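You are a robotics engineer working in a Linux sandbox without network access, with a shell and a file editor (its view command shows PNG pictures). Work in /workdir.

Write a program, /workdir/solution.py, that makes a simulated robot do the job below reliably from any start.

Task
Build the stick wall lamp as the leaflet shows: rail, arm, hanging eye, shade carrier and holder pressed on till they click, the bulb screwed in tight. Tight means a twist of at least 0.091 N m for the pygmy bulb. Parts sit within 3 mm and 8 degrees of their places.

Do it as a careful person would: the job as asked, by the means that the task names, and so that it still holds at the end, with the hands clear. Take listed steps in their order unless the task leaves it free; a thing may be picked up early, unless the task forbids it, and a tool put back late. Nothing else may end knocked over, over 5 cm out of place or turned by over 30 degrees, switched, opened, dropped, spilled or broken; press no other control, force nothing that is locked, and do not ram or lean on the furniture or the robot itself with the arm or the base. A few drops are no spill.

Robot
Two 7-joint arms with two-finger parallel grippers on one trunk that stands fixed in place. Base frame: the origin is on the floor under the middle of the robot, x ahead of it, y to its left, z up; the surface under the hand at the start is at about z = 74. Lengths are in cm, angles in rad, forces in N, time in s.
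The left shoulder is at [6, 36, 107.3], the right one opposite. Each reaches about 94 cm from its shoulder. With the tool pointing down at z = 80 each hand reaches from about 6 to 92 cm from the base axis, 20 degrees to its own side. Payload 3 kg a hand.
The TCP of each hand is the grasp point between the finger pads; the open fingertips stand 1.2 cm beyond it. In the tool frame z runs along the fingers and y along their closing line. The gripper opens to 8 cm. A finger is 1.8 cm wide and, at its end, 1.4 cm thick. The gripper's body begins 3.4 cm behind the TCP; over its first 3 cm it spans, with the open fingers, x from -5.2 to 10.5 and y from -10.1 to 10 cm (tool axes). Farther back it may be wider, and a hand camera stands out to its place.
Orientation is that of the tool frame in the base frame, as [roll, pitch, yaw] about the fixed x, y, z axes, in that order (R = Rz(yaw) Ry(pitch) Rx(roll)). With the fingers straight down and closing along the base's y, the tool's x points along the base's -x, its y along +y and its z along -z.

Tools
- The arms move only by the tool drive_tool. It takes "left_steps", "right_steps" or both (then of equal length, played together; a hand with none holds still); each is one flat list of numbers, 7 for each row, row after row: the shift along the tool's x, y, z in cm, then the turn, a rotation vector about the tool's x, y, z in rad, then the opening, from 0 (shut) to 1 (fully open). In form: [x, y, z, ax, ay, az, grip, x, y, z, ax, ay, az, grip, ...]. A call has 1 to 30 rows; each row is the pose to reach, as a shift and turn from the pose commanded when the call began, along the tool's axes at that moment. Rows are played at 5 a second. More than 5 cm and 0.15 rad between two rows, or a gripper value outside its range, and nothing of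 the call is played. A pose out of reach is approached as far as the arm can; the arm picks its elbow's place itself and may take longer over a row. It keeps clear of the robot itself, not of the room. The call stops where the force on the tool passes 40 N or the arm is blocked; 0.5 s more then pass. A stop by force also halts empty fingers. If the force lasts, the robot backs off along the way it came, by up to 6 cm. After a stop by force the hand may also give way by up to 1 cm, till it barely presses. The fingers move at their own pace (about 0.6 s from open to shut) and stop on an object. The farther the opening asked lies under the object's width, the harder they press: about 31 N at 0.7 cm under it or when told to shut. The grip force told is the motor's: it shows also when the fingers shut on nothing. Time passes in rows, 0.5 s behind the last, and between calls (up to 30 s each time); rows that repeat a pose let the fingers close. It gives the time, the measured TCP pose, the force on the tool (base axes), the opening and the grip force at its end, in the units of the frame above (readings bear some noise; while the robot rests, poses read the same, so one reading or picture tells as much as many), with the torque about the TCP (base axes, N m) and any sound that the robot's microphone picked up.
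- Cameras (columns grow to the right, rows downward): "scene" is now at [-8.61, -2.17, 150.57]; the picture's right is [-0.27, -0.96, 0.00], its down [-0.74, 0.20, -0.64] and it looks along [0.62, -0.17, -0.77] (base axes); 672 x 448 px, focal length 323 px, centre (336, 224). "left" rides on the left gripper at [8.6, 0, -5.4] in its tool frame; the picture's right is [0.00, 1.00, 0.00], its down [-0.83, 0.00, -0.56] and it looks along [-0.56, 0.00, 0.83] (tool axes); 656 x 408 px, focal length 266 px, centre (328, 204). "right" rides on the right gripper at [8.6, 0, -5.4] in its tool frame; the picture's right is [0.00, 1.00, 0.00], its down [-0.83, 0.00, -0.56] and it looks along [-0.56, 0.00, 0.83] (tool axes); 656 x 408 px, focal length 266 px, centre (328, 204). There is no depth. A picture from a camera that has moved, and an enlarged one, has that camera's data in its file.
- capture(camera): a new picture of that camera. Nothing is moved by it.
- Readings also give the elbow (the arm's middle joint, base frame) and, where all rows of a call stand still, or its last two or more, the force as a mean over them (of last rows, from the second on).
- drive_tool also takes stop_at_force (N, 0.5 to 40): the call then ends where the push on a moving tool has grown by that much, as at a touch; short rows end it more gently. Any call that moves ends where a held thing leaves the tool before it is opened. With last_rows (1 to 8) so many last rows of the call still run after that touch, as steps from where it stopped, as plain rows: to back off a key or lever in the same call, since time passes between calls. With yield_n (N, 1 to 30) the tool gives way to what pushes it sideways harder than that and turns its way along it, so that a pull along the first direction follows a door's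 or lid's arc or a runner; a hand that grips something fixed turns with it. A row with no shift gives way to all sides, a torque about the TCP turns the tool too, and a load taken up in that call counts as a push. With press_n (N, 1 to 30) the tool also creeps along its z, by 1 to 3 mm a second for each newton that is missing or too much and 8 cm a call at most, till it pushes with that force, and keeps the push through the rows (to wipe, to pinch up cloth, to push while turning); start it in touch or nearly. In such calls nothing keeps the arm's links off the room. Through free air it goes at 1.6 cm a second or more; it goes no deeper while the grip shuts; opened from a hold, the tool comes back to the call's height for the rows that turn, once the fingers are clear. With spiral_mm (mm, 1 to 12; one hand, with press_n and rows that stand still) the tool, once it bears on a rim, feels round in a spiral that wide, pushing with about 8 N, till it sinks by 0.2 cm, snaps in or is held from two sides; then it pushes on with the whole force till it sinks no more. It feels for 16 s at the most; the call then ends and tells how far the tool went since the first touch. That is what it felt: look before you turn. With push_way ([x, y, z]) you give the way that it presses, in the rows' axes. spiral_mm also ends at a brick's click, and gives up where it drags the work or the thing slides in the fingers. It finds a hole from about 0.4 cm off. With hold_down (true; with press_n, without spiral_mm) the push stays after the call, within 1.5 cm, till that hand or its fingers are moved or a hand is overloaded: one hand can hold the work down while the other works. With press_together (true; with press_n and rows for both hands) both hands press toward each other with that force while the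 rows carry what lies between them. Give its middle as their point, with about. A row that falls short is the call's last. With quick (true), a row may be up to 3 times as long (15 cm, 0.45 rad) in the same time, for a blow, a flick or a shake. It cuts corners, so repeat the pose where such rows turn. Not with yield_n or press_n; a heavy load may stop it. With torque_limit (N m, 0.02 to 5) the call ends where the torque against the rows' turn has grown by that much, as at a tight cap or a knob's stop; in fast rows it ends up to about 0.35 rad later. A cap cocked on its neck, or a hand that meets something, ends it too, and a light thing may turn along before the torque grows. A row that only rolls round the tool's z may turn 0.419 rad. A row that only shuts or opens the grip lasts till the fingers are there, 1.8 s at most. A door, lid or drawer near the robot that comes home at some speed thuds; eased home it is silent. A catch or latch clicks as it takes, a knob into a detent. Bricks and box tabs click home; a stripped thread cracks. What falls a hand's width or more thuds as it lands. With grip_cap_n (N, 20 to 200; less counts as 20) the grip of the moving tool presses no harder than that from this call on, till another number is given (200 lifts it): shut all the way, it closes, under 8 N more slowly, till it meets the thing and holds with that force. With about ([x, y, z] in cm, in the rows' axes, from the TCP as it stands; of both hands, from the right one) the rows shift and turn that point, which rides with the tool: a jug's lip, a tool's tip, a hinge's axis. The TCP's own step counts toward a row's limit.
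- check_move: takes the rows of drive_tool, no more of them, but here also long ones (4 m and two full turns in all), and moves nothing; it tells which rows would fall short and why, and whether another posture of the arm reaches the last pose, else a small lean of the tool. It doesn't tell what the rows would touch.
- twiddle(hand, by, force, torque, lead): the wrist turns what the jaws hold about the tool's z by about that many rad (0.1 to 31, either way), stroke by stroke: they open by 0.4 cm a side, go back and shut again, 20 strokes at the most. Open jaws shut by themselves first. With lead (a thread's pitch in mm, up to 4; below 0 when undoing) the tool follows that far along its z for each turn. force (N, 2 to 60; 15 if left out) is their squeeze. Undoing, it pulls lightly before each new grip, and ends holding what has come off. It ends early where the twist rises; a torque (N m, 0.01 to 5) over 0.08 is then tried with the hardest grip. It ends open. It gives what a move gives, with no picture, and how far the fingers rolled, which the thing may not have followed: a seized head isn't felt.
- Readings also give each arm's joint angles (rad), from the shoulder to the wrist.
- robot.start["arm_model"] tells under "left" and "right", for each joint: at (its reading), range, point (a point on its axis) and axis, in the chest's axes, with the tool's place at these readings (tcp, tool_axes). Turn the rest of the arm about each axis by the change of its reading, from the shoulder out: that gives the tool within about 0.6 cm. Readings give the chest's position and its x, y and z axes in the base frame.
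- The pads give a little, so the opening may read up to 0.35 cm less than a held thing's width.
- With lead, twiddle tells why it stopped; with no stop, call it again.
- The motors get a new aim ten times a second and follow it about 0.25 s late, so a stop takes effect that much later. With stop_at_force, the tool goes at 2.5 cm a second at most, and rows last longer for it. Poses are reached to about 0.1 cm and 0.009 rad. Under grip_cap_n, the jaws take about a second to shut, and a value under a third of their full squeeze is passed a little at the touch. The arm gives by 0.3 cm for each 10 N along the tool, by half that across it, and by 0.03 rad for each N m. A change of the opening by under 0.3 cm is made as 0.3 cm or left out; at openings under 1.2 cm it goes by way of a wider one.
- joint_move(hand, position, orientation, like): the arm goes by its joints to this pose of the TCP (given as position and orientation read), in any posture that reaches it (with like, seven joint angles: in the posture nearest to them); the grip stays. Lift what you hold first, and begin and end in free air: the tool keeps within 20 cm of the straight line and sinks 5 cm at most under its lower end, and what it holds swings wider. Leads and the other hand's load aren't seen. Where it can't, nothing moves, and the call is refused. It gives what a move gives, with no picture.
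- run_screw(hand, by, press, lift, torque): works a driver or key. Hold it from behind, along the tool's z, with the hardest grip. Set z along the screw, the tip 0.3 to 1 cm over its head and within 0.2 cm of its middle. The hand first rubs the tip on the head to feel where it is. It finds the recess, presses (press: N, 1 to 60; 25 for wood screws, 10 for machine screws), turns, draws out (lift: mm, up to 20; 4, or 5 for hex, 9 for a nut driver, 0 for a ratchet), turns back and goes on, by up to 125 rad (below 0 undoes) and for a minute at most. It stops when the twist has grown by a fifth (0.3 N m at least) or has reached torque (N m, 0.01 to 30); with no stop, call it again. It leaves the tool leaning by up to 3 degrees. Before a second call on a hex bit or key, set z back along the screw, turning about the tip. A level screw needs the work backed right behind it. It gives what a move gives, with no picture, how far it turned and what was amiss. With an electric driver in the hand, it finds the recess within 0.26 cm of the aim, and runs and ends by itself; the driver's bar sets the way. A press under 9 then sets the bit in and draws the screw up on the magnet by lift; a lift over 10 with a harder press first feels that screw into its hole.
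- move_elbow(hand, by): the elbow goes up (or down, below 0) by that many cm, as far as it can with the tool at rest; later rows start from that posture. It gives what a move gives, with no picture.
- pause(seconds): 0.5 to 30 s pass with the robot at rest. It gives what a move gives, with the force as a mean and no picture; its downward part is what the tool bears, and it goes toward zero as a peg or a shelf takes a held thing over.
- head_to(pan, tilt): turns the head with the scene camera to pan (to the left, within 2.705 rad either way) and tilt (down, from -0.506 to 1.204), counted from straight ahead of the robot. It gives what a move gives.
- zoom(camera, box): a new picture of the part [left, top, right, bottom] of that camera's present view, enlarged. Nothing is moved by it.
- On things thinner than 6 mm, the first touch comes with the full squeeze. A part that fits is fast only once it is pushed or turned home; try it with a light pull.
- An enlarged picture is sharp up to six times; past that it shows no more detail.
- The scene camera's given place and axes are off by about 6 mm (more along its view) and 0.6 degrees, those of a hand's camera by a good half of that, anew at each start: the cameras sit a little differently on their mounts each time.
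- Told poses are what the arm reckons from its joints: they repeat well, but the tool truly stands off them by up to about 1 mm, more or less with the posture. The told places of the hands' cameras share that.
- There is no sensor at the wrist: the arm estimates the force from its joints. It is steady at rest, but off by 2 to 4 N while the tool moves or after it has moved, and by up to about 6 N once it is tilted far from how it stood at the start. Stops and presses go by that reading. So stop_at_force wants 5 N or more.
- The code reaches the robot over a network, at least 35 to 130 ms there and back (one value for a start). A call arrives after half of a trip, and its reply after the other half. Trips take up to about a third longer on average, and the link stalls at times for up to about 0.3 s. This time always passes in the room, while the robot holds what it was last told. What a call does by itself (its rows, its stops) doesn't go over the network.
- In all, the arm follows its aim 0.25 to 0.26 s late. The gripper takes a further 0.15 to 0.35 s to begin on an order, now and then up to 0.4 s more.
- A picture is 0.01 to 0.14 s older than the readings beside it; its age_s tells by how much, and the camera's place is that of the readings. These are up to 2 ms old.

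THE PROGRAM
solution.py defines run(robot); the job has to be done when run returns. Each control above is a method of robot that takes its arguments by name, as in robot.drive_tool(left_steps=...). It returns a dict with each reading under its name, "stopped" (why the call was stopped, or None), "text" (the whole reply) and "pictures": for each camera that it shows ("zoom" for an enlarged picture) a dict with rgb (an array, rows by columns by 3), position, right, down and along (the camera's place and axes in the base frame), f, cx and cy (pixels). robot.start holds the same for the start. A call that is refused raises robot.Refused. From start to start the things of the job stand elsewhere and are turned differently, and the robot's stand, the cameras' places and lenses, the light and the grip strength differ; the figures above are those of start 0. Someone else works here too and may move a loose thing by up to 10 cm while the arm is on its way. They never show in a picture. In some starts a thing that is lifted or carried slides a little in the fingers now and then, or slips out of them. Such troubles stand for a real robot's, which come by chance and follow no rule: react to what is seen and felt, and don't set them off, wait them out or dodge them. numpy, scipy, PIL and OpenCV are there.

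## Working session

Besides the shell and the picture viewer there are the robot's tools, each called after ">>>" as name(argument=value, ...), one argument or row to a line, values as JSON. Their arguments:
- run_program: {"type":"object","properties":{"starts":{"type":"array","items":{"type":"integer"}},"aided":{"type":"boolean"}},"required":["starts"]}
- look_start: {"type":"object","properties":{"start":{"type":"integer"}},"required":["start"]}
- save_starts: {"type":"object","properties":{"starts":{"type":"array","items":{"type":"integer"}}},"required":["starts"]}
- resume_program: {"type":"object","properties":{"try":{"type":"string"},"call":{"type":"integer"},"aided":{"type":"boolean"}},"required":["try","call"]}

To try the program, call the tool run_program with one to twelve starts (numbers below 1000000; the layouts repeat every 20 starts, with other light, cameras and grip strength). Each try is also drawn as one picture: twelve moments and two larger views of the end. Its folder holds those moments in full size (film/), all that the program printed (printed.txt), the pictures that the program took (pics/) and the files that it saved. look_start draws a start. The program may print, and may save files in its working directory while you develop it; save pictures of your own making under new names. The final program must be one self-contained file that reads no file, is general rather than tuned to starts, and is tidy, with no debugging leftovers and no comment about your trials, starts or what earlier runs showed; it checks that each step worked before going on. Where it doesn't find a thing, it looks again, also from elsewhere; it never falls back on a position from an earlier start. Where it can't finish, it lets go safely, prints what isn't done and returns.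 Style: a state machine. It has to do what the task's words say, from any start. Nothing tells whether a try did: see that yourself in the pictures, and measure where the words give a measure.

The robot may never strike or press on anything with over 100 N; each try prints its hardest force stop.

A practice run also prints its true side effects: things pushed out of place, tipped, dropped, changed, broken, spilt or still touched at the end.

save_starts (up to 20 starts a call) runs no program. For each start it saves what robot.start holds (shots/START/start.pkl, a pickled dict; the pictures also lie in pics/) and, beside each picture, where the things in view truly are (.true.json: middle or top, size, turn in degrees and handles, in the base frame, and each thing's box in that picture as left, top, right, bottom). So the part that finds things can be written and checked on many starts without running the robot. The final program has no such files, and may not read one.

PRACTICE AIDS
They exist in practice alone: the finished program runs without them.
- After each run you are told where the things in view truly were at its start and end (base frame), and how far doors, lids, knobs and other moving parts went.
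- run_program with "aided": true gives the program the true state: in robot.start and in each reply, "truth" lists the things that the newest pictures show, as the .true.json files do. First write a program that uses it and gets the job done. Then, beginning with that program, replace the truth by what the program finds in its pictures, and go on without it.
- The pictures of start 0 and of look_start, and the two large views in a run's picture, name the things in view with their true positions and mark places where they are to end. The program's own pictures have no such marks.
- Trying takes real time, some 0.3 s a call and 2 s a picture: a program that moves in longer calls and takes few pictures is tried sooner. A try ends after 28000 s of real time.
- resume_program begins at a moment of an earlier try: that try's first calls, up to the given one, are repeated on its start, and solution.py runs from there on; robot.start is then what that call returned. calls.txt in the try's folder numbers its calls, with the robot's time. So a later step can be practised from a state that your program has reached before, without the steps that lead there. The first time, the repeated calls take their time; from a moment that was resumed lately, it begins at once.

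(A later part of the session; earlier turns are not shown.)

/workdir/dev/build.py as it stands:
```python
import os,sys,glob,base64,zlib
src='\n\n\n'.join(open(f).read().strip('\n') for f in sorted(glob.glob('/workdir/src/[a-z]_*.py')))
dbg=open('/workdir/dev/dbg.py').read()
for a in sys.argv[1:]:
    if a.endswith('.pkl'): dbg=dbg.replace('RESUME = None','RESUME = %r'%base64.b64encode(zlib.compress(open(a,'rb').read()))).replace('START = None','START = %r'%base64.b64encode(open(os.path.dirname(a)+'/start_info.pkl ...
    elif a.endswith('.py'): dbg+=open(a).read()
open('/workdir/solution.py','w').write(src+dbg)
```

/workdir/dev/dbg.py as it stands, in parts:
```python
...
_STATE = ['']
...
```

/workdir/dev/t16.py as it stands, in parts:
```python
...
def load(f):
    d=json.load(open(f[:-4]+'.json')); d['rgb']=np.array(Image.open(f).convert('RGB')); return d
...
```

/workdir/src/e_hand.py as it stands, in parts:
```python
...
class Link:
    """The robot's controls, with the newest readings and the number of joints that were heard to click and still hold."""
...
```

>>> run_program(
  starts=[14,15,16,17,18,19],
  aided=true,
)

```text
start 14: the program ran to its end; ended at 717 s after 488 calls; force stops 0; side effects: none; picture: runs/033_start14/film.png
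truly, at the start (base frame, cm): slatted back plate middle [46.8, -11.4, 76.6], turned -93.0 degrees; triangle brace middle [46.2, 7.1, 79.1], turned -93.0 degrees; triangle brace middle [53.2, 6.8, 79.1], turned -93.0 degrees; drum shade middle [48.9, -41.1, 81.6], turned -93.0 degrees; notched rail middle [37.3, 9.5, 77.2], turned -93.0 degrees; forked arm middle [52.1, 17.3, 81.8], turned -93.0 degrees; hanging eye middle [41.8, 20.1, 76.5], turned -93.0 degrees; shade carrier middle [36.4, -30.0, 77.2], turned -93.0 degrees; ribbed bulb holder middle [48.4, -30.5, 78.1], turned -93.0 degrees; pygmy bulb middle [36.0, -40.5, 79.1], turned -93.0 degrees; stick wall lamp leaflet middle [74.5, -15.1, 87.3], turned -85.0 degrees; green craft board middle [44.8, -11.3, 76.1], turned -93.0 degrees
truly, at the end (base frame, cm): slatted back plate middle [46.0, -11.6, 76.6], turned -93.0 degrees; triangle brace middle [45.1, -5.5, 79.7], turned -93.0 degrees; triangle brace middle [47.5, -5.7, 79.7], turned -93.0 degrees; drum shade middle [46.2, -7.5, 94.5], turned -93.0 degrees; notched rail middle [46.1, -10.3, 77.0], turned -93.0 degrees; forked arm middle [46.2, -7.6, 82.5], turned -93.0 degrees; hanging eye middle [46.6, -0.6, 77.1], turned -93.0 degrees; shade carrier middle [46.2, -7.6, 88.5], turned -93.0 degrees; ribbed bulb holder middle [46.2, -7.6, 91.1], turned -92.0 degrees; green craft board middle [44.8, -11.3, 76.1], turned -93.0 degrees
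16, -0.006, -0.024,  0.002, -0.003, -0.002]), '0.82/40') (array([-0.018,  0.015, -0.006, -0.001,  0.002,  0.003]), '0.72/57') lamp [ 0.155  1.116 -0.006] 0.71
The lamp is built.
--------------------------------------------------------------------------------------------------------------------------------------------------------------------------------------------------------------------------------------------------------------------------------------------------------------------------------------------------------------------------------------------------------------------------------------------------------------------------------------------------------------------------------------------------------------------------------------------------------------------------------------------------------------------------------------------------------------------------------------------------------------------------------------------------------------------------------------------------------------------------------------------------------------------------------------------------------------------------------------------------------------------------------------------------------------------------------------------------------------------------------------------------------------------------------------------------------------------------------------------------------------------------------------------------------------------------------------------------------------------------------------------------------------------------------------------------------------------------------------------------------------------------------------------------------------------------------------------------------------------------------------------------------------------------------------------------------------------------------------------------------------------------------------------------------------------------------------------------------------------------------------------------------------------------------------------------------------------------------------------------------------------------------------------------------------------------------------------------------------------------------------------------------------------------------------------------------------------------------------------------------------------------------------------------------------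------------------------------------------------------------------------------
real time 996 cpu 92

start 15: the program ran to its end; ended at 587 s after 418 calls; force stops 0; side effects: none; picture: runs/033_start15/film.png
truly, at the start (base frame, cm): slatted back plate middle [57.4, -4.1, 76.6], turned -93.0 degrees; triangle brace middle [56.8, 14.5, 79.1], turned -93.0 degrees; triangle brace middle [63.8, 14.1, 79.1], turned -93.0 degrees; drum shade middle [59.4, -33.7, 81.6], turned -93.0 degrees; notched rail middle [47.9, 16.9, 77.2], turned -93.0 degrees; forked arm middle [62.8, 24.7, 81.8], turned -93.0 degrees; hanging eye middle [52.5, 27.4, 76.5], turned -93.0 degrees; shade carrier middle [47.0, -22.6, 77.2], turned -93.0 degrees; ribbed bulb holder middle [59.0, -23.2, 78.1], turned -93.0 degrees; pygmy bulb middle [46.5, -33.1, 79.1], turned -93.0 degrees; green craft board middle [55.4, -4.0, 76.1], turned -93.0 degrees; stick wall lamp leaflet middle [86.3, -11.0, 87.3], turned -87.0 degrees
truly, at the end (base frame, cm): slatted back plate middle [57.1, -4.2, 76.6], turned -93.0 degrees; triangle brace middle [56.2, 1.8, 79.7], turned -93.0 degrees; triangle brace middle [58.6, 1.7, 79.7], turned -93.0 degrees; drum shade middle [57.3, -0.2, 94.5], turned -93.0 degrees; notched rail middle [57.1, -2.9, 77.0], turned -93.0 degrees; forked arm middle [57.3, -0.2, 82.5], turned -93.0 degrees; hanging eye middle [57.7, 6.8, 77.1], turned -94.0 degrees; shade carrier middle [57.3, -0.2, 88.5], turned -93.0 degrees; ribbed bulb holder middle [57.3, -0.2, 91.1], turned -92.0 degrees; pygmy bulb middle [57.3, -0.2, 94.3], turned 135.0 degrees; green craft board middle [55.4, -4.0, 76.1], turned -93.0 degrees
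71, -0.021, -0.025,  0.   ,  0.002,  0.006]), '0.78/32') (array([ 0.084,  0.039, -0.035,  0.001, -0.001,  0.002]), '0.79/38') lamp [ 0.116  1.634 -0.008] 0.74
The lamp is built.
--------------------------------------------------------------------------------------------------------------------------------------------------------------------------------------------------------------------------------------------------------------------------------------------------------------------------------------------------------------------------------------------------------------------------------------------------------------------------------------------------------------------------------------------------------------------------------------------------------------------------------------------------------------------------------------------------------------------------------------------------------------------------------------------------------------------------------------------------------------------------------------------------------------------------------------------------------------------------------------------------------------------------------------------------------------------------------------------------------------------------------------------------------------------------------------------------------------------------------------------------------------------------------------------------------------------------------------------------------------------------------------------------------------------------------------------------------------------------------------------------------------------------------------------------------------------------------------------------------------------------------------------------------------------------------------------------------------------------------------------------------------------------------------------------------------------------------------------------------------------------------------------------------------------------------------------------------------------------------------------------------------------------------------------------------------------------------------------------------------------------------------------------------------------------------------------------------------------------------------------------------------------------------------------------------------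------------------------------------------------------------------------------
real time 906 cpu 70

start 16: the program ran to its end; ended at 943 s after 613 calls; force stops 0; side effects: none; picture: runs/033_start16/film.png
truly, at the start (base frame, cm): slatted back plate middle [46.4, -12.2, 76.6], turned -90.0 degrees; triangle brace middle [44.8, 6.3, 79.1], turned -90.0 degrees; triangle brace middle [51.8, 6.3, 79.1], turned -90.0 degrees; drum shade middle [49.9, -41.7, 81.6], turned -90.0 degrees; notched rail middle [35.8, 8.2, 77.2], turned -90.0 degrees; forked arm middle [50.3, 16.8, 81.8], turned -90.0 degrees; hanging eye middle [39.8, 19.0, 76.5], turned -90.0 degrees; shade carrier middle [36.9, -31.3, 77.2], turned -90.0 degrees; ribbed bulb holder middle [48.9, -31.2, 78.1], turned -90.0 degrees; pygmy bulb middle [36.9, -41.8, 79.1], turned -90.0 degrees; stick wall lamp leaflet middle [76.6, -22.1, 87.3], turned -106.0 degrees; green craft board middle [44.4, -12.2, 76.1], turned -90.0 degrees
truly, at the end (base frame, cm): slatted back plate middle [46.5, -12.3, 76.6], turned -91.0 degrees; triangle brace middle [45.4, -6.3, 79.7], turned -90.0 degrees; triangle brace middle [47.7, -6.3, 79.7], turned -91.0 degrees; drum shade middle [46.5, -8.2, 94.5], turned -90.0 degrees; notched rail middle [46.5, -11.0, 77.0], turned -91.0 degrees; forked arm middle [46.5, -8.3, 82.5], turned -90.0 degrees; hanging eye middle [46.6, -1.3, 77.1], turned -90.0 degrees; shade carrier middle [46.5, -8.3, 88.5], turned -90.0 degrees; ribbed bulb holder middle [46.5, -8.3, 91.1], turned -90.0 degrees; pygmy bulb middle [46.5, -8.3, 94.3], turned 120.0 degrees; green craft board middle [44.4, -12.2, 76.1], turned -90.0 degrees
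, -0.011, -0.044,  0.003, -0.   ,  0.002]), '0.80/32') (array([ 0.013,  0.006, -0.006,  0.004,  0.003,  0.007]), '0.74/38') lamp [-0.096  2.042 -0.013] 0.71
The lamp is built.
----------------------------------------------------------------------------------------------------------------------------------------------------------------------------------------------------------------------------------------------------------------------------------------------------------------------------------------------------------------------------------------------------------------------------------------------------------------------------------------------------------------------------------------------------------------------------------------------------------------------------------------------------------------------------------------------------------------------------------------------------------------------------------------------------------------------------------------------------------------------------------------------------------------------------------------------------------------------------------------------------------------------------------------------------------------------------------------------------------------------------------------------------------------------------------------------------------------------------------------------------------------------------------------------------------------------------------------------------------------------------------------------------------------------------------------------------------------------------------------------------------------------------------------------------------------------------------------------------------------------------------------------------------------------------------------------------------------------------------------------------------------------------------------------------------------------------------------------------------------------------------------------------------------------------------------------------------------------------------------------------------------------------------------------------------------------------------------------------------------------------------------------------------------------------------------------------------------------------------------------------------------------------------------------------------------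----------------------------------------------------------------------------
real time 1168 cpu 167

start 17: the program ran to its end; ended at 883 s after 608 calls; force stops 0; side effects: none; picture: runs/033_start17/film.png
truly, at the start (base frame, cm): slatted back plate middle [46.8, -3.2, 76.6], turned -91.0 degrees; triangle brace middle [45.7, 15.3, 79.1], turned -91.0 degrees; triangle brace middle [52.7, 15.2, 79.1], turned -91.0 degrees; drum shade middle [49.7, -32.8, 81.6], turned -91.0 degrees; notched rail middle [36.7, 17.5, 77.2], turned -91.0 degrees; forked arm middle [51.4, 25.7, 81.8], turned -91.0 degrees; hanging eye middle [40.9, 28.1, 76.5], turned -91.0 degrees; shade carrier middle [36.9, -22.0, 77.2], turned -91.0 degrees; ribbed bulb holder middle [48.9, -22.2, 78.1], turned -91.0 degrees; pygmy bulb middle [36.7, -32.5, 79.1], turned -91.0 degrees; green craft board middle [44.8, -3.2, 76.1], turned -91.0 degrees; stick wall lamp leaflet middle [77.7, -3.4, 87.3], turned -88.0 degrees
truly, at the end (base frame, cm): slatted back plate middle [46.7, -3.1, 76.6], turned -91.0 degrees; triangle brace middle [45.6, 2.9, 79.7], turned -91.0 degrees; triangle brace middle [48.0, 2.8, 79.7], turned -91.0 degrees; drum shade middle [46.7, 0.9, 94.5], turned -91.0 degrees; notched rail middle [46.7, -1.8, 77.0], turned -91.0 degrees; forked arm middle [46.8, 0.9, 82.5], turned -91.0 degrees; hanging eye middle [46.9, 7.9, 77.1], turned -91.0 degrees; shade carrier middle [46.8, 0.9, 88.5], turned -92.0 degrees; ribbed bulb holder middle [46.8, 0.9, 91.1], turned -91.0 degrees; green craft board middle [44.8, -3.2, 76.1], turned -91.0 degrees
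, -0.007, -0.003, -0.001,  0.002,  0.   ]), '0.85/40') (array([-0.015,  0.018, -0.013, -0.001,  0.001,  0.002]), '0.78/57') lamp [-0.126  1.843  0.006] 0.73
The lamp is built.
----------------------------------------------------------------------------------------------------------------------------------------------------------------------------------------------------------------------------------------------------------------------------------------------------------------------------------------------------------------------------------------------------------------------------------------------------------------------------------------------------------------------------------------------------------------------------------------------------------------------------------------------------------------------------------------------------------------------------------------------------------------------------------------------------------------------------------------------------------------------------------------------------------------------------------------------------------------------------------------------------------------------------------------------------------------------------------------------------------------------------------------------------------------------------------------------------------------------------------------------------------------------------------------------------------------------------------------------------------------------------------------------------------------------------------------------------------------------------------------------------------------------------------------------------------------------------------------------------------------------------------------------------------------------------------------------------------------------------------------------------------------------------------------------------------------------------------------------------------------------------------------------------------------------------------------------------------------------------------------------------------------------------------------------------------------------------------------------------------------------------------------------------------------------------------------------------------------------------------------------------------------------------------------------------------------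----------------------------------------------------------------------------
real time 1113 cpu 139

start 18: the program ran to its end; ended at 616 s after 646 calls; force stops 0; side effects: none; picture: runs/033_start18/film.png
truly, at the start (base frame, cm): slatted back plate middle [46.6, -7.3, 76.6], turned -91.0 degrees; triangle brace middle [45.5, 11.3, 79.1], turned -91.0 degrees; triangle brace middle [52.5, 11.1, 79.1], turned -91.0 degrees; drum shade middle [49.4, -36.8, 81.6], turned -91.0 degrees; notched rail middle [36.5, 13.5, 77.2], turned -91.0 degrees; forked arm middle [51.2, 21.6, 81.8], turned -91.0 degrees; hanging eye middle [40.8, 24.1, 76.5], turned -91.0 degrees; shade carrier middle [36.6, -26.0, 77.2], turned -91.0 degrees; ribbed bulb holder middle [48.6, -26.3, 78.1], turned -91.0 degrees; pygmy bulb middle [36.4, -36.5, 79.1], turned -91.0 degrees; stick wall lamp leaflet middle [78.5, -2.8, 87.3], turned -95.0 degrees; green craft board middle [44.6, -7.2, 76.1], turned -91.0 degrees
truly, at the end (base frame, cm): slatted back plate middle [46.7, -7.2, 76.6], turned -91.0 degrees; triangle brace middle [45.6, -1.2, 79.7], turned -91.0 degrees; triangle brace middle [48.0, -1.3, 79.7], turned -91.0 degrees; drum shade middle [46.8, -3.1, 94.5], turned -92.0 degrees; notched rail middle [46.7, -5.9, 77.0], turned -91.0 degrees; forked arm middle [46.8, -3.2, 82.5], turned -90.0 degrees; hanging eye middle [46.9, 3.8, 77.1], turned -91.0 degrees; shade carrier middle [46.8, -3.2, 88.5], turned -92.0 degrees; ribbed bulb holder middle [46.8, -3.2, 91.1], turned -91.0 degrees; pygmy bulb middle [46.8, -3.2, 94.3], turned -25.0 degrees; green craft board middle [44.6, -7.2, 76.1], turned -91.0 degrees
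 (1 is at the shoulder); short by 2.7 cm and 0.0 rad; another posture of the arm reaches the last pose)
Setback: the left hand cannot rise
Not done: the last check of the braces
--------------------------------------------------------------------------------------------------------------------------------------------------------------------------------------------------------------------------------------------------------------------------------------------------------------------------------------------------------------------------------------------------------------------------------------------------------------------------------------------------------------------------------------------------------------------------------------------------------------------------------------------------------------------------------------------------------------------------------------------------------------------------------------------------------------------------------------------------------------------------------------------------------------------------------------------------------------------------------------------------------------------------------------------------------------------------------------------------------------------------------------------------------------------------------------------------------------------------------------------------------------------------------------------------------------------------------------------------------------------------------------------------------------------------------------------------------------------------------------------------------------------------------------------------------------------------------------------------------------------------------------------------------------------------------------------------------------------------------------------------------------------------------------------------------------------------------------------------------------------------------------------------------------------------------------------------------------------------------------------------------------------------------------------------------------------------------------------------------------------------------------------------------------------------------------------------------------------------------------------------------------------------------------------------------------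------------------------------------------------------------------------------
real time 915 cpu 73

start 19: the program ran to its end; ended at 650 s after 620 calls; force stops 0; side effects: none; picture: runs/033_start19/film.png
truly, at the start (base frame, cm): slatted back plate middle [56.4, -7.0, 76.6], turned -90.0 degrees; triangle brace middle [54.9, 11.5, 79.1], turned -90.0 degrees; triangle brace middle [61.9, 11.5, 79.1], turned -90.0 degrees; drum shade middle [59.9, -36.5, 81.6], turned -90.0 degrees; notched rail middle [45.9, 13.5, 77.2], turned -90.0 degrees; forked arm middle [60.4, 22.0, 81.8], turned -90.0 degrees; hanging eye middle [49.9, 24.2, 76.5], turned -90.0 degrees; shade carrier middle [46.9, -26.0, 77.2], turned -90.0 degrees; ribbed bulb holder middle [58.9, -26.0, 78.1], turned -90.0 degrees; pygmy bulb middle [46.9, -36.5, 79.1], turned -90.0 degrees; green craft board middle [54.4, -7.0, 76.1], turned -90.0 degrees; stick wall lamp leaflet middle [84.8, -7.4, 87.3], turned -91.0 degrees
truly, at the end (base frame, cm): slatted back plate middle [55.6, -7.2, 76.6], turned -89.0 degrees; triangle brace middle [53.9, -1.2, 79.7], turned -89.0 degrees; triangle brace middle [56.7, -1.1, 79.7], turned -89.0 degrees; drum shade middle [51.3, -31.0, 81.6], turned -90.0 degrees; notched rail middle [55.6, -5.9, 77.0], turned -89.0 degrees; forked arm middle [55.5, -3.1, 82.5], turned -89.0 degrees; hanging eye middle [55.4, 3.9, 77.1], turned -89.0 degrees; shade carrier middle [55.5, -3.1, 88.5], turned -89.0 degrees; ribbed bulb holder middle [55.5, -3.2, 91.1], turned -88.0 degrees; pygmy bulb middle [55.5, -3.2, 94.3], turned 135.0 degrees; green craft board middle [54.4, -7.0, 76.1], turned -90.0 degrees
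made out
   check row 2, 3 (row 2: joint 5, 6 at its end (1 is at the shoulder); short by 8.2 cm and 0.733 rad; another posture of the arm reaches the last pose)
Not done: shade
--------------------------------------------------------------------------------------------------------------------------------------------------------------------------------------------------------------------------------------------------------------------------------------------------------------------------------------------------------------------------------------------------------------------------------------------------------------------------------------------------------------------------------------------------------------------------------------------------------------------------------------------------------------------------------------------------------------------------------------------------------------------------------------------------------------------------------------------------------------------------------------------------------------------------------------------------------------------------------------------------------------------------------------------------------------------------------------------------------------------------------------------------------------------------------------------------------------------------------------------------------------------------------------------------------------------------------------------------------------------------------------------------------------------------------------------------------------------------------------------------------------------------------------------------------------------------------------------------------------------------------------------------------------------------------------------------------------------------------------------------------------------------------------------------------------------------------------------------------------------------------------------------------------------------------------------------------------------------------------------------------------------------------------------------------------------------------------------------------------------------------------------------------------------------------------------------------------------------------------------------------------------------------------------------------------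------------------------------------------------------------------------------
real time 959 cpu 72
```

```bash
cd /workdir && cat > dev/brief.sh <<'EOF'
#!/bin/bash
# brief.sh RUNPREFIX [extra pattern]
for r in /workdir/runs/$1*; do echo "## $(basename $r)"; grep -v '^ *$' $r/printed.txt | grep "Setback\|Not done\|built\|Error\|pop\|^hunt\|  spot\|closer\|straighten\|^tight\|${2:-zzzz}" | cut -c1-${W:-190} | uniq -c | cut -c6-; done
EOF
chmod +x dev/brief.sh; dev/brief.sh 033 'twiddle\|^axis'
```

```text
## 033_start14
 1 axis [ 0.028 -0.075  0.004] 0.5920427757234071
 1 twiddle the twist at the wrist rose to the torque asked for 9.407 6 [-3.898  1.528 19.68 ] [2.1, 0.5, 0.1] [-0.8, -1.2, 1.5]
 1 twiddle the twist at the wrist rose to the torque asked for 0.035 2 [-3.908  1.527 19.68 ] [2.0, 0.8, 0.6] [1.1, 0.5, 1.6]
 1 tight 9.442 0
 1 Setback: the braces cannot be reached
 1 straighten [-6.033  0.073  4.789 -2.45   0.004 -1.961]
 1 The lamp is built.
## 033_start15
 1 axis [ 0.043 -0.068  0.015] 0.6376683278844117
 1 twiddle the twist at the wrist rose to the torque asked for 9.146 6 [-4.003  1.65  19.595] [2.7, 3.1, -4.6] [-0.7, 0.1, -1.2]
 1 twiddle the twist at the wrist rose to the torque asked for 0.035 2 [-3.963  1.652 19.575] [4.0, 3.0, -2.9] [0.5, -1.4, 0.1]
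 1 tight 9.181000000000001 0
 1 straighten [-6.091  0.051  4.847  2.458  0.001  1.954]
 1 The lamp is built.
## 033_start16
 1 axis [ 0.035 -0.056  0.024] 0.5798399604594249
 1 twiddle the twist at the wrist rose to the torque asked for 9.669 6 [-4.079  2.149 19.609] [2.3, 3.9, 1.8] [1.0, -0.5, 0.0]
 1 twiddle the twist at the wrist rose to the torque asked for 0.035 2 [-4.089  2.159 19.609] [3.6, 3.2, 2.0] [0.1, 0.3, 0.5]
 1 tight 9.704 0
 1 Setback: the shade slipped out of the right hand
 1 hunt shade [14.47   4.054  3.499] [[24.0, 6.0, 0.0], [28.4, 10.8, 0.0], [21.6, 12.0, 0.0], [17.2, 26.4, -1.9], [24.0, -0.4, 0.0], [17.6, 6.8, 0.0]]
 1   spot [24.  6.  0.] 4 (array([24.232,  5.258,  0.038,  0.002,  0.001, -1.178]), '0.59/737')
 1   closer [24.222  5.243  0.039  0.001  0.001 -1.179] 0.58/1446
 1 Setback: the shade slipped out of the right hand
 1 hunt shade [11.837  3.914  3.591] [[13.6, 5.2, 0.0], [13.6, 11.6, 0.0], [19.2, 8.4, 0.0], [16.8, 26.4, -1.9], [13.2, -1.2, 0.0], [8.0, 8.4, 0.0]]
 1   spot [13.6  5.2  0. ] 4 (array([11.981,  3.85 ,  0.407,  0.088,  0.13 ,  1.163]), '0.54/747')
 1   closer [12.003  3.839  0.428  0.201  0.038  2.728] 0.58/1503
 1 The lamp is built.
## 033_start17
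 1 axis [ 0.031 -0.016 -0.003] 0.6561800105859622
 1 twiddle the twist at the wrist rose to the torque asked for 8.727 5 [-4.06   2.112 19.726] [1.2, 0.3, -0.2] [2.3, 1.6, -0.3]
 1 twiddle the twist at the wrist rose to the torque asked for 0.035 2 [-4.089  2.071 19.736] [1.9, 0.6, -0.3] [0.8, -1.4, 1.1]
 1 tight 8.762 0
 1 Setback: the shade slipped out of the right hand
 1 hunt shade [29.504  5.485  3.543] [[32.8, 9.2, 0.0], [26.4, 9.6, 0.0], [35.2, 3.2, 0.0], [34.0, 15.2, -1.9], [16.4, 27.2, -1.9], [38.8, 10.4, -1.9]]
 1   spot [32.8  9.2  0. ] 4 (array([29.472,  5.544, -0.   , -0.   ,  0.   , -1.573]), '0.65/736')
 1   closer [29.466  5.528  0.002 -0.     0.001 -0.003] 0.66/1445
 1 Setback: the braces cannot be reached
 1 straighten [-5.985 -0.014  4.888 -2.454 -0.002 -1.959]
 1 The lamp is built.
## 033_start18
 1 axis [-0.043  0.115  0.038] 0.6499475943214756
 1 twiddle the twist at the wrist rose to the torque asked for 9.407 6 [-4.015  2.106 19.814] [0.8, 1.1, -1.6] [-0.9, 2.8, -0.3]
 1 twiddle the twist at the wrist rose to the torque asked for 0.035 2 [-4.045  2.085 19.844] [-0.4, 1.4, -1.8] [-0.4, 1.5, -0.3]
 1 tight 9.442 0
 1 Setback: the left hand cannot rise
 8 Setback: the board's grid was not made out
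 1 Setback: the left hand cannot rise
 1 Not done: the last check of the braces
## 033_start19
 1    heard pop 71 drive_tool
 1    heard pop 82 drive_tool
 1 axis [ 0.009 -0.057  0.052] 0.5757985718268954
 1 twiddle the twist at the wrist rose to the torque asked for 9.146 7 [-4.054  1.943 19.642] [-0.5, 1.4, -2.8] [0.8, -1.4, 1.6]
 1 twiddle the twist at the wrist rose to the torque asked for 0.035 2 [-4.024  1.933 19.662] [1.7, 2.1, -4.9] [2.9, -1.5, 0.8]
 1 tight 9.181000000000001 0
 1 Setback: the shade and the lamp were not both made out
 8 Setback: the board's grid was not made out
 1 Not done: shade
```

```bash
cd /workdir && sed -n '/^tight/,$p' runs/033_start18/printed.txt | cut -c1-250 | head -48; echo; sed -n '/^tight/,$p' runs/033_start14/printed.txt | cut -c1-250 | head -40
```

```text
tight 9.442 0
===== shade 523.2
plan right c0.4 lean 0.00 sw 0.97 w 5.60 at [0.  0.  9.6] -> right c0.1 lean 0.00 sw 0.97 w 5.60 at [0.  0.  9.6] 
sight [-0.006  0.004  0.01   0.     0.     0.001] 0.70/188
at [-0.001 -0.045  0.008  0.002 -0.002 -0.001] False 8.399999999999999
gap 5.61 for 5.6
measure: slid [-0.024 -0.002 -0.089 -0.     0.003 -0.001] sup 0.73/213 lamp [ 0.013  2.063  0.082 -0.001 -0.004 -0.002] sup 0.60/175
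off [ 0.138 -0.1   10.393  0.004 -0.001 -0.   ]
measure: slid [ 0.001  0.006  0.095 -0.002 -0.005 -0.006] sup 0.83/181 lamp [-0.037  2.092  0.038 -0.    -0.003 -0.003] sup 0.74/117
off [-0.03   0.035  1.93   0.001  0.002  0.006]
in [-0.077 -0.028  0.01   0.003  0.002 -0.002] [-0.9, 0.2, 6.5] 5
inspect (array([-0.079, -0.037,  0.009,  0.001,  0.003, -0.012]), '0.82/191') lamp [-0.031  2.078 -0.003] 0.72
inspect (array([ 0.035,  0.016, -0.031,  0.002, -0.003,  0.003]), '0.81/32') (array([-0.049, -0.   , -0.012,  0.004, -0.006,  0.006]), '0.80/39') lamp [-0.151  2.11   0.   ] 0.74
   check row 1, 2, 3 (row 1: joint 5, 6 at its end (1 is at the shoulder); short by 3.0 cm and 0.0 rad; another posture of the arm reaches the last pose)
Setback: the left hand cannot rise
   check row 2, 3 (row 2: joint 5, 6 at its end (1 is at the shoulder); short by 11.6 cm and 1.1 rad; another posture of the arm reaches the last pose)
   check row 1, 2, 3 (row 1: joint 5, 6 at its end (1 is at the shoulder); short by 1.8 cm and 0.0 rad; another posture of the arm reaches the last pose)
   check row 1, 2, 3 (row 1: joint 5, 6 at its end (1 is at the shoulder); short by 1.8 cm and 0.0 rad; another posture of the arm reaches the last pose)
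   check row 1, 3, 4 (row 1: joint 5, 6 at its end (1 is at the shoulder); short by 1.3 cm and 0.0 rad; another posture of the arm reaches the last pose)
   check row 3, 4 (row 3: joint 5, 6 at its end (1 is at the shoulder); short by 2.4 cm and 0.75 rad; another posture of the arm reaches the last pose)
   check row 3, 4 (row 3: joint 5, 6 at its end (1 is at the shoulder); short by 2.8 cm and 0.733 rad; another posture of the arm reaches the last pose)
   check row 3, 4 (row 3: joint 3, 6 at its end (1 is at the shoulder); short by 4.2 cm and 0.82 rad; another posture of the arm reaches the last pose)
   check row 3, 4 (row 3: joint 3, 6 at its end (1 is at the shoulder); short by 4.9 cm and 0.768 rad; another posture of the arm reaches the last pose)
   check row 1, 2, 3, 4 (row 1: joint 5, 6 at its end (1 is at the shoulder); short by 2.7 cm and 0.0 rad; another posture of the arm reaches the last pose)
   check row 1, 2, 3, 4 (row 1: joint 5, 6 at its end (1 is at the shoulder); short by 2.7 cm and 0.0 rad; another posture of the arm reaches the last pose)
   check row 1, 2, 3 (row 1: joint 5, 6 at its end (1 is at the shoulder); short by 2.7 cm and 0.0 rad; another posture of the arm reaches the last pose)
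   check row 1, 2, 3 (row 1: joint 5, 6 at its end (1 is at the shoulder); short by 2.9 cm and 0.0 rad; another posture of the arm reaches the last pose)
   check row 1, 2, 3 (row 1: joint 5, 6 at its end (1 is at the shoulder); short by 2.9 cm and 0.0 rad; another posture of the arm reaches the last pose)
   check row 1, 2, 3 (row 1: joint 5, 6 at its end (1 is at the shoulder); short by 1.8 cm and 0.0 rad; another posture of the arm reaches the last pose)
   check row 1, 2, 3 (row 1: joint 5, 6 at its end (1 is at the shoulder); short by 1.8 cm and 0.0 rad; another posture of the arm reaches the last pose)
   check row 1, 2, 3 (row 1: joint 5, 6 at its end (1 is at the shoulder); short by 0.9 cm and 0.017 rad; another posture of the arm reaches the last pose)
   check row 1, 2, 3 (row 1: joint 5, 6 at its end (1 is at the shoulder); short by 0.9 cm and 0.017 rad; another posture of the arm reaches the last pose)
   check row 1, 2, 3 (row 1: joint 5, 6 at its end (1 is at the shoulder); short by 0.8 cm and 0.0 rad; another posture of the arm reaches the last pose)
   check row 2, 3 (row 2: joint 5, 6 at its end (1 is at the shoulder); short by 18.4 cm and 0.559 rad; another posture of the arm reaches the last pose)
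   check row 2, 3 (row 2: joint 5, 6 at its end (1 is at the shoulder); short by 16.4 cm and 0.419 rad; another posture of the arm reaches the last pose)
   check row 2, 3 (row 2: joint 5, 6 at its end (1 is at the shoulder); short by 22.5 cm and 0.419 rad; another posture of the arm reaches the last pose)
   check row 1, 2, 3 (row 1: joint 5, 6 at its end (1 is at the shoulder); short by 2.4 cm and 0.0 rad; another posture of the arm reaches the last pose)
   check row 1, 2, 3 (row 1: joint 5, 6 at its end (1 is at the shoulder); short by 2.4 cm and 0.0 rad; another posture of the arm reaches the last pose)
calib left 0 [44.527 -7.191 76.008 -0.002 -0.    -1.594] [-0.169 -0.077  0.158  0.007  0.001 -0.002] inf
Setback: the board's grid was not made out
   check row 2, 3 (row 2: joint 5, 6 at its end (1 is at the shoulder); short by 11.5 cm and 1.1 rad; another posture of the arm reaches the last pose)
   check row 1, 2, 3 (row 1: joint 5, 6 at its end (1 is at the shoulder); short by 1.8 cm and 0.0 rad; another posture of the arm reaches the last pose)
   check row 1, 2, 3 (row 1: joint 5, 6 at its end (1 is at the shoulder); short by 1.8 cm and 0.0 rad; another posture of the arm reaches the last pose)
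   check row 1, 3, 4 (row 1: joint 5, 6 at its end (1 is at the shoulder); short by 1.3 cm and 0.0 rad; another posture of the arm reaches the last pose)
   check row 3, 4 (row 3: joint 5, 6 at its end (1 is at the shoulder); short by 2.4 cm and 0.75 rad; another posture of the arm reaches the last pose)
   check row 3, 4 (row 3: joint 5, 6 at its end (1 is at the shoulder); short by 2.8 cm and 0.733 rad; another posture of the arm reaches the last pose)
   check row 3, 4 (row 3: joint 3, 6 at its end (1 is at the shoulder); short by 4.2 cm and 0.82 rad; another posture of the arm reaches the last pose)
   check row 3, 4 (row 3: joint 3, 6 at its end (1 is at the shoulder); short by 4.9 cm and 0.768 rad; another posture of the arm reaches the last pose)

tight 9.442 0
===== shade 526.1
plan right c0.4 lean 0.00 sw 0.99 w 5.60 at [0.  0.  9.6] -> right c0.2 lean 0.01 sw 0.97 w 5.60 at [0.  0.  9.6] 
sight [ 0.023  0.038  0.009  0.     0.    -0.02 ] 0.66/187
at [-0.015 -0.015  0.001 -0.002 -0.001  0.003] False 8.4
gap 5.62 for 5.6
measure: slid [-0.035  0.062 -0.091  0.002  0.006 -0.006] sup 0.71/220 lamp [ 0.249  1.196  0.059  0.    -0.003 -0.003] sup 0.56/176
off [-0.334  0.184 10.344  0.004 -0.004  0.004]
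measure: slid [ 0.035 -0.021  0.087 -0.001 -0.007 -0.001] sup 0.82/183 lamp [ 0.229  1.2    0.01   0.    -0.003 -0.003] sup 0.69/116
off [-0.046  0.064  1.936 -0.002  0.001  0.005]
in [-0.122 -0.019  0.016 -0.002  0.004 -0.004] [0.7, -1.1, 7.3] 5
inspect (array([-0.09 , -0.061,  0.009, -0.002,  0.002, -0.006]), '0.80/188') lamp [ 0.204  1.182 -0.005] 0.64
inspect (array([ 0.007,  0.001, -0.03 ,  0.003, -0.   , -0.   ]), '0.79/32') (array([-0.006,  0.037,  0.014,  0.135,  0.001,  0.005]), '0.83/38') lamp [ 0.209  1.146 -0.006] 0.68
Setback: the braces cannot be reached
calib left 4 [ 44.8   -11.272  76.01    0.002   0.     -1.616] [ 0.025 -0.055  0.555  0.001  0.005 -0.008] 1.399709175262435
calib right 4 [ 44.841 -11.344  76.071   0.     -0.     -1.619] [ 0.275 -0.075 -0.442  0.004  0.004 -0.007] 1.1684475382931494
search: lamp [ 0.183  1.192  0.016 -0.001 -0.004 -0.007] 0.51
inspect (array([ 0.02 , -0.008, -0.022,  0.001, -0.001, -0.002]), '0.82/40') (array([ 0.009,  0.035,  0.021,  0.134, -0.003, -0.001]), '0.75/56') lamp [ 0.146  1.116 -0.005] 0.68
straighten [-6.033  0.073  4.789 -2.45   0.004 -1.961]
   CHANGE call 469 triangle brace [45.1, -5.5, 79.7] -93.0 0 was [44.7, -5.5, 79.7] -93.0 8
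inspect (array([ 0.016, -0.006, -0.024,  0.002, -0.003, -0.002]), '0.82/40') (array([-0.018,  0.015, -0.006, -0.001,  0.002,  0.003]), '0.72/57') lamp [ 0.155  1.116 -0.006] 0.71
The lamp is built.
----------------------------------------------------------------------------------------------------------------------------------------------------------------------------------------------------------------------------------------------------------
real time 996 cpu 92
```

```bash
cd /workdir && sed -n '/^tight/,$p' runs/033_start19/printed.txt | cut -c1-250 | head -30; echo;  sed -n '/===== rail/,/===== brace/p' runs/033_start19/printed.txt | cut -c1-200;  sed -n 64,86p runs/033_start19/calls.txt | tr '\n' ';'; ls runs/033_start19 | grep '^o\|st_0[678]' | tr '\n' ' '
```

```text
tight 9.181000000000001 0
===== shade 533.2
plan right c0.2 lean 0.00 sw 0.99 w 5.60 at [0.  0.  9.6] -> right c0.1 lean 0.01 sw 0.97 w 5.60 at [0.  0.  9.6] 
sight [-0.008 -0.001  0.012  0.     0.    -0.02 ] 0.71/191
at [ 0.052 -0.049  0.047  0.     0.001 -0.002] False 8.399999999999995
gap 5.62 for 5.6
measure: slid [-0.049 -0.014  0.064 -0.004 -0.003  0.018] sup 0.66/217 lamp [ 0.381  0.987 -0.087 -0.003 -0.001 -0.083] sup 0.36/167
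Setback: the shade and the lamp were not both made out
   CHANGE call 391 drum shade [56.4, -2.9, 106.4] -90.0 0 was [56.4, -2.9, 104.9] -90.0 0
   CHANGE call 392 drum shade [50.5, -32.9, 106.4] -146.0 0 was [56.4, -2.9, 106.4] -90.0 0
   CHANGE call 393 drum shade [50.5, -32.9, 104.1] -146.0 0 was [50.5, -32.9, 106.4] -146.0 0
   check row 2, 3 (row 2: joint 5, 6 at its end (1 is at the shoulder); short by 5.3 cm and 0.698 rad; another posture of the arm reaches the last pose)
   check row 2, 3 (row 2: joint 5, 6 at its end (1 is at the shoulder); short by 3.6 cm and 0.279 rad; another posture of the arm reaches the last pose)
   check row 2, 3 (row 2: joint 5, 6 at its end (1 is at the shoulder); short by 3.6 cm and 0.279 rad; another posture of the arm reaches the last pose)
   check row 2, 3 (row 2: joint 5, 6 at its end (1 is at the shoulder); short by 5.3 cm and 1.047 rad; another posture of the arm reaches the last pose)
   check row 2, 3 (row 2: joint 5, 6 at its end (1 is at the shoulder); short by 5.3 cm and 1.047 rad; another posture of the arm reaches the last pose)
   check row 3, 4 (row 3: joint 5, 6 at its end (1 is at the shoulder); short by 0.3 cm and 1.187 rad; another posture of the arm reaches the last pose)
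   check row 3, 4 (row 3: joint 5, 6 at its end (1 is at the shoulder); short by 2.0 cm and 0.942 rad; another posture of the arm reaches the last pose)
   check row 3, 4 (row 3: joint 5, 6 at its end (1 is at the shoulder); short by 2.3 cm and 0.855 rad; another posture of the arm reaches the last pose)
   check row 3, 4 (row 3: joint 5, 6 at its end (1 is at the shoulder); short by 2.7 cm and 0.681 rad; another posture of the arm reaches the last pose)
   check row 3, 4 (row 3: joint 5, 6 at its end (1 is at the shoulder); short by 2.5 cm and 0.506 rad; another posture of the arm reaches the last pose)
   check row 3, 4 (row 3: joint 5, 6 at its end (1 is at the shoulder); short by 2.7 cm and 1.344 rad; another posture of the arm reaches the last pose)
   check row 2, 3, 4 (row 2: joint 5, 6 at its end (1 is at the shoulder); short by 0.3 cm and 0.07 rad; another posture of the arm reaches the last pose)
   check row 2, 3 (row 2: joint 5, 6 at its end (1 is at the shoulder); short by 9.5 cm and 1.274 rad; another posture of the arm reaches the last pose)
   check row 2, 3 (row 2: joint 5, 6 at its end (1 is at the shoulder); short by 4.1 cm and 1.082 rad; another posture of the arm reaches the last pose)
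   check row 2, 3 (row 2: joint 5, 6 at its end (1 is at the shoulder); short by 4.2 cm and 1.117 rad; another posture of the arm reaches the last pose)
   check row 2, 3 (row 2: joint 5, 6 at its end (1 is at the shoulder); short by 0.8 cm and 0.855 rad; another posture of the arm reaches the last pose)
   check row 2, 3 (row 2: joint 5, 6 at its end (1 is at the shoulder); short by 1.2 cm and 0.89 rad; another posture of the arm reaches the last pose)
   check row 2, 3 (row 2: joint 6 at its end (1 is at the shoulder); short by 10.2 cm and 0.75 rad; another posture of the arm reaches the last pose)
   check row 2, 3 (row 2: joint 5, 6, 7 at its end (1 is at the shoulder); short by 12.0 cm and 0.524 rad; another posture of the arm reaches the last pose)

===== rail 52.2
plan left c1.2 lean 0.30 sw 0.97 w 0.95 at [0.  0.  1.4] -> left c0.8 lean 0.30 sw 0.97 w 0.95 at [0.  0.  1.4] 
sight [-0.025  0.03   0.007  0.     0.     0.002] 0.86/34
at [ 0.04   0.002  0.08  -0.001 -0.004 -0.   ] False 0.03171762292084035
gap 0.94 for 0.95
measure: slid [-0.038 -0.059 -0.019 -0.    -0.003 -0.   ] sup 0.79/32 lamp [-0.001  2.012  0.009  0.001 -0.001 -0.   ] sup 0.74/108
off [ 0.027 -0.038  1.822 -0.006 -0.    -0.001]
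in [ 0.027  0.067  0.131 -0.001 -0.002 -0.   ] [-3.3, -0.3, 4.7] 0
press False [ 0.027  0.08   0.121  0.001 -0.002  0.   ] [-5.0, -0.5, 14.6] 0
press False [ 0.039  0.1    0.111  0.001 -0.003  0.   ] [-7.1, 1.1, 20.6] 0
   heard snap 70 drive_tool
press False [-0.001  0.085  0.031  0.004 -0.003 -0.001] [-6.3, 2.0, 23.3] 1
   heard pop 71 drive_tool
measure: slid [-0.012 -0.033  0.034  0.     0.006  0.   ] sup 0.79/32 lamp [-0.074  2.108  0.005 -0.    -0.001 -0.001] sup 0.77/91
off [0.008 0.016 0.107 0.006 0.002 0.   ]
in [ 0.048  0.104  0.117  0.005  0.002 -0.   ] [-0.5, 0.0, -0.5] 0
press False [ 0.061  0.066  0.097  0.006 -0.    -0.002] [-1.0, -0.9, 9.0] 0
press False [ 0.061  0.088  0.087  0.008 -0.    -0.001] [-2.9, 0.0, 14.7] 0
press False [ 0.061  0.113  0.086  0.012 -0.001 -0.   ] [-1.9, 0.0, 18.1] 0
   heard snap 81 drive_tool
press False [ 0.041  0.065 -0.014  0.013 -0.001 -0.001] [-1.4, 0.1, 21.6] 1
   heard pop 82 drive_tool
measure: slid [-0.024  0.006 -0.015 -0.    -0.001 -0.001] sup 0.80/32 lamp [-0.08   2.098  0.003 -0.    -0.001 -0.001] sup 0.78/91
off [ 0.034 -0.009  0.109  0.006  0.    -0.   ]
in [0.024 0.016 0.119 0.002 0.    0.001] [-1.5, 1.3, -0.9] 0
press False [ 0.057  0.012  0.1   -0.    -0.002  0.002] [-3.3, 0.8, 8.7] 0
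press False [ 0.056  0.022  0.09  -0.    -0.002 -0.   ] [-4.8, 2.0, 12.8] 0
press False [ 0.056  0.032  0.08  -0.    -0.002 -0.   ] [-6.3, 2.9, 16.7] 0
   heard snap 92 drive_tool
press False [ 0.046  0.007 -0.01   0.003 -0.002 -0.001] [-5.8, 1.7, 21.6] 1
inspect (array([ 0.007,  0.002,  0.002,  0.008,  0.002, -0.001]), '0.82/54') lamp [-0.094  2.047 -0.   ] 0.74
===== brace 136.7
64 95.3 s zoom;65 95.4 s zoom;66 97.4 s drive_tool;67 99.4 s drive_tool;68 101.2 s drive_tool;69 102.4 s drive_tool;70 103.6 s drive_tool;71 104.8 s drive_tool;72 106.0 s pause;73 106.1 s zoom;74 106.2 s zoom;75 108.4 s drive_tool;76 109.5 s drive_tool;77 111.8 s drive_tool;78 113.6 s drive_tool;79 114.8 s drive_tool;80 116.0 s drive_tool;81 117.3 s drive_tool;82 118.5 s drive_tool;83 119.7 s pause;84 119.8 s zoom;85 120.0 s zoom;86 122.2 s drive_tool;o01_rail.jpg o02_rail.jpg o03_rail.jpg o04_rail.jpg o05_inspect.jpg o06_brace.jpg o07_brace.jpg o08_inspect.jpg o09_inspect.jpg o10_brace.jpg o11_brace.jpg o12_inspect.jpg o13_inspect.jpg o14_arm.jpg o15_arm.jpg o16_inspect.jpg o17_hanging_eye.jpg o18_hanging_eye.jpg o19_inspect.jpg o20_shade_carrier.jpg o21_shade_carrier.jpg o22_inspect.jpg o23_holder.jpg o24_holder.jpg o25_holder.jpg o26_inspect.jpg o27_bulb.jpg o28_bulb.jpg o29_inspect.jpg o30_shade.jpg o31_shade.jpg st_062_0_align.pkl st_066_0_insert.pkl st_067_0_press.pkl st_071_0_align.pkl st_076_0_insert.pkl st_077_0_press.pkl st_082_0_align.pkl st_087_0_insert.pkl st_088_0_press.pkl 
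```

```bash
cd /workdir && python3 - <<'EOF'
import pickle,numpy as np
st=pickle.load(open('/workdir/shots/19/start.pkl','rb'))
for k,v in st['arm_model']['left'].items(): print(k,v)
EOF
ls runs/033_start19 | grep 'st_3' | tr '\n' ' '
cat > dev/x6.py <<'EOF'

_c1 = Link.__call__
def _c2(self, control, **a):
    r = _c1(self, control, **a)
    if control in ('drive_tool', 'twiddle', 'joint_move'):
        T = {t['name'].split()[-1]: t for t in r.get('truth', [])}
        print('  ', _CALLS[0], _STATE[0], 'L' if 'left_steps' in a else 'R', np.array(r['left_joint angles']).round(2), r['left_position'], r['left_force'], [T[n]['centre'][:2] for n in ('plate', 'carrier') if n in T])
    return r
Link.__call__ = _c2
EOF
python3 dev/build.py $(ls runs/033_start19/st_*_8_steady.pkl) dev/x6.py
```

```text
at [0.11711, 0.03072, 0.07418, 2.14815, -0.00279, 0.96203, 0.19303]
range [[-2.86234, 2.86234], [-1.72788, 1.72788], [-2.86234, 2.86234], [0.10472, 3.03687], [-2.86234, 2.86234], [-0.57596, 3.12414], [-3.64774, 2.07694]]
point [[6.0, 36.0, 0.0], [6.0, 36.0, 0.0], [6.96, 35.89, 31.59], [15.06, 34.32, 31.33], [50.62, 27.4, 16.17], [50.62, 27.4, 16.17], [59.27, 25.71, 5.47]]
axis [[0.0, 0.0, -1.0], [0.1168, 0.9932, 0.0], [-0.0305, 0.0036, -0.9995], [0.1901, 0.9818, -0.0023], [-0.8056, 0.1573, 0.5713], [0.1916, 0.9815, 0.0], [-0.0007, 0.0002, 1.0]]
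slides [False, False, False, False, False, False, False]
tcp [59.28, 25.71, -4.53]
tool_axes [[-1.0, -0.0003, -0.0007], [-0.0003, 1.0, -0.0002], [0.0007, -0.0002, -1.0]]
st_300_6_press.pkl st_302_6_release.pkl st_307_7_approach.pkl st_319_7_pick.pkl st_323_7_carry.pkl st_328_7_align.pkl st_332_7_insert.pkl st_333_7_release.pkl st_338_8_steady.pkl st_351_8_tighten.pkl st_364_8_approach.pkl st_374_8_pick.pkl st_378_8_carry.pkl st_384_8_align.pkl st_387_8_recover.pkl st_388_8_search.pkl 
```

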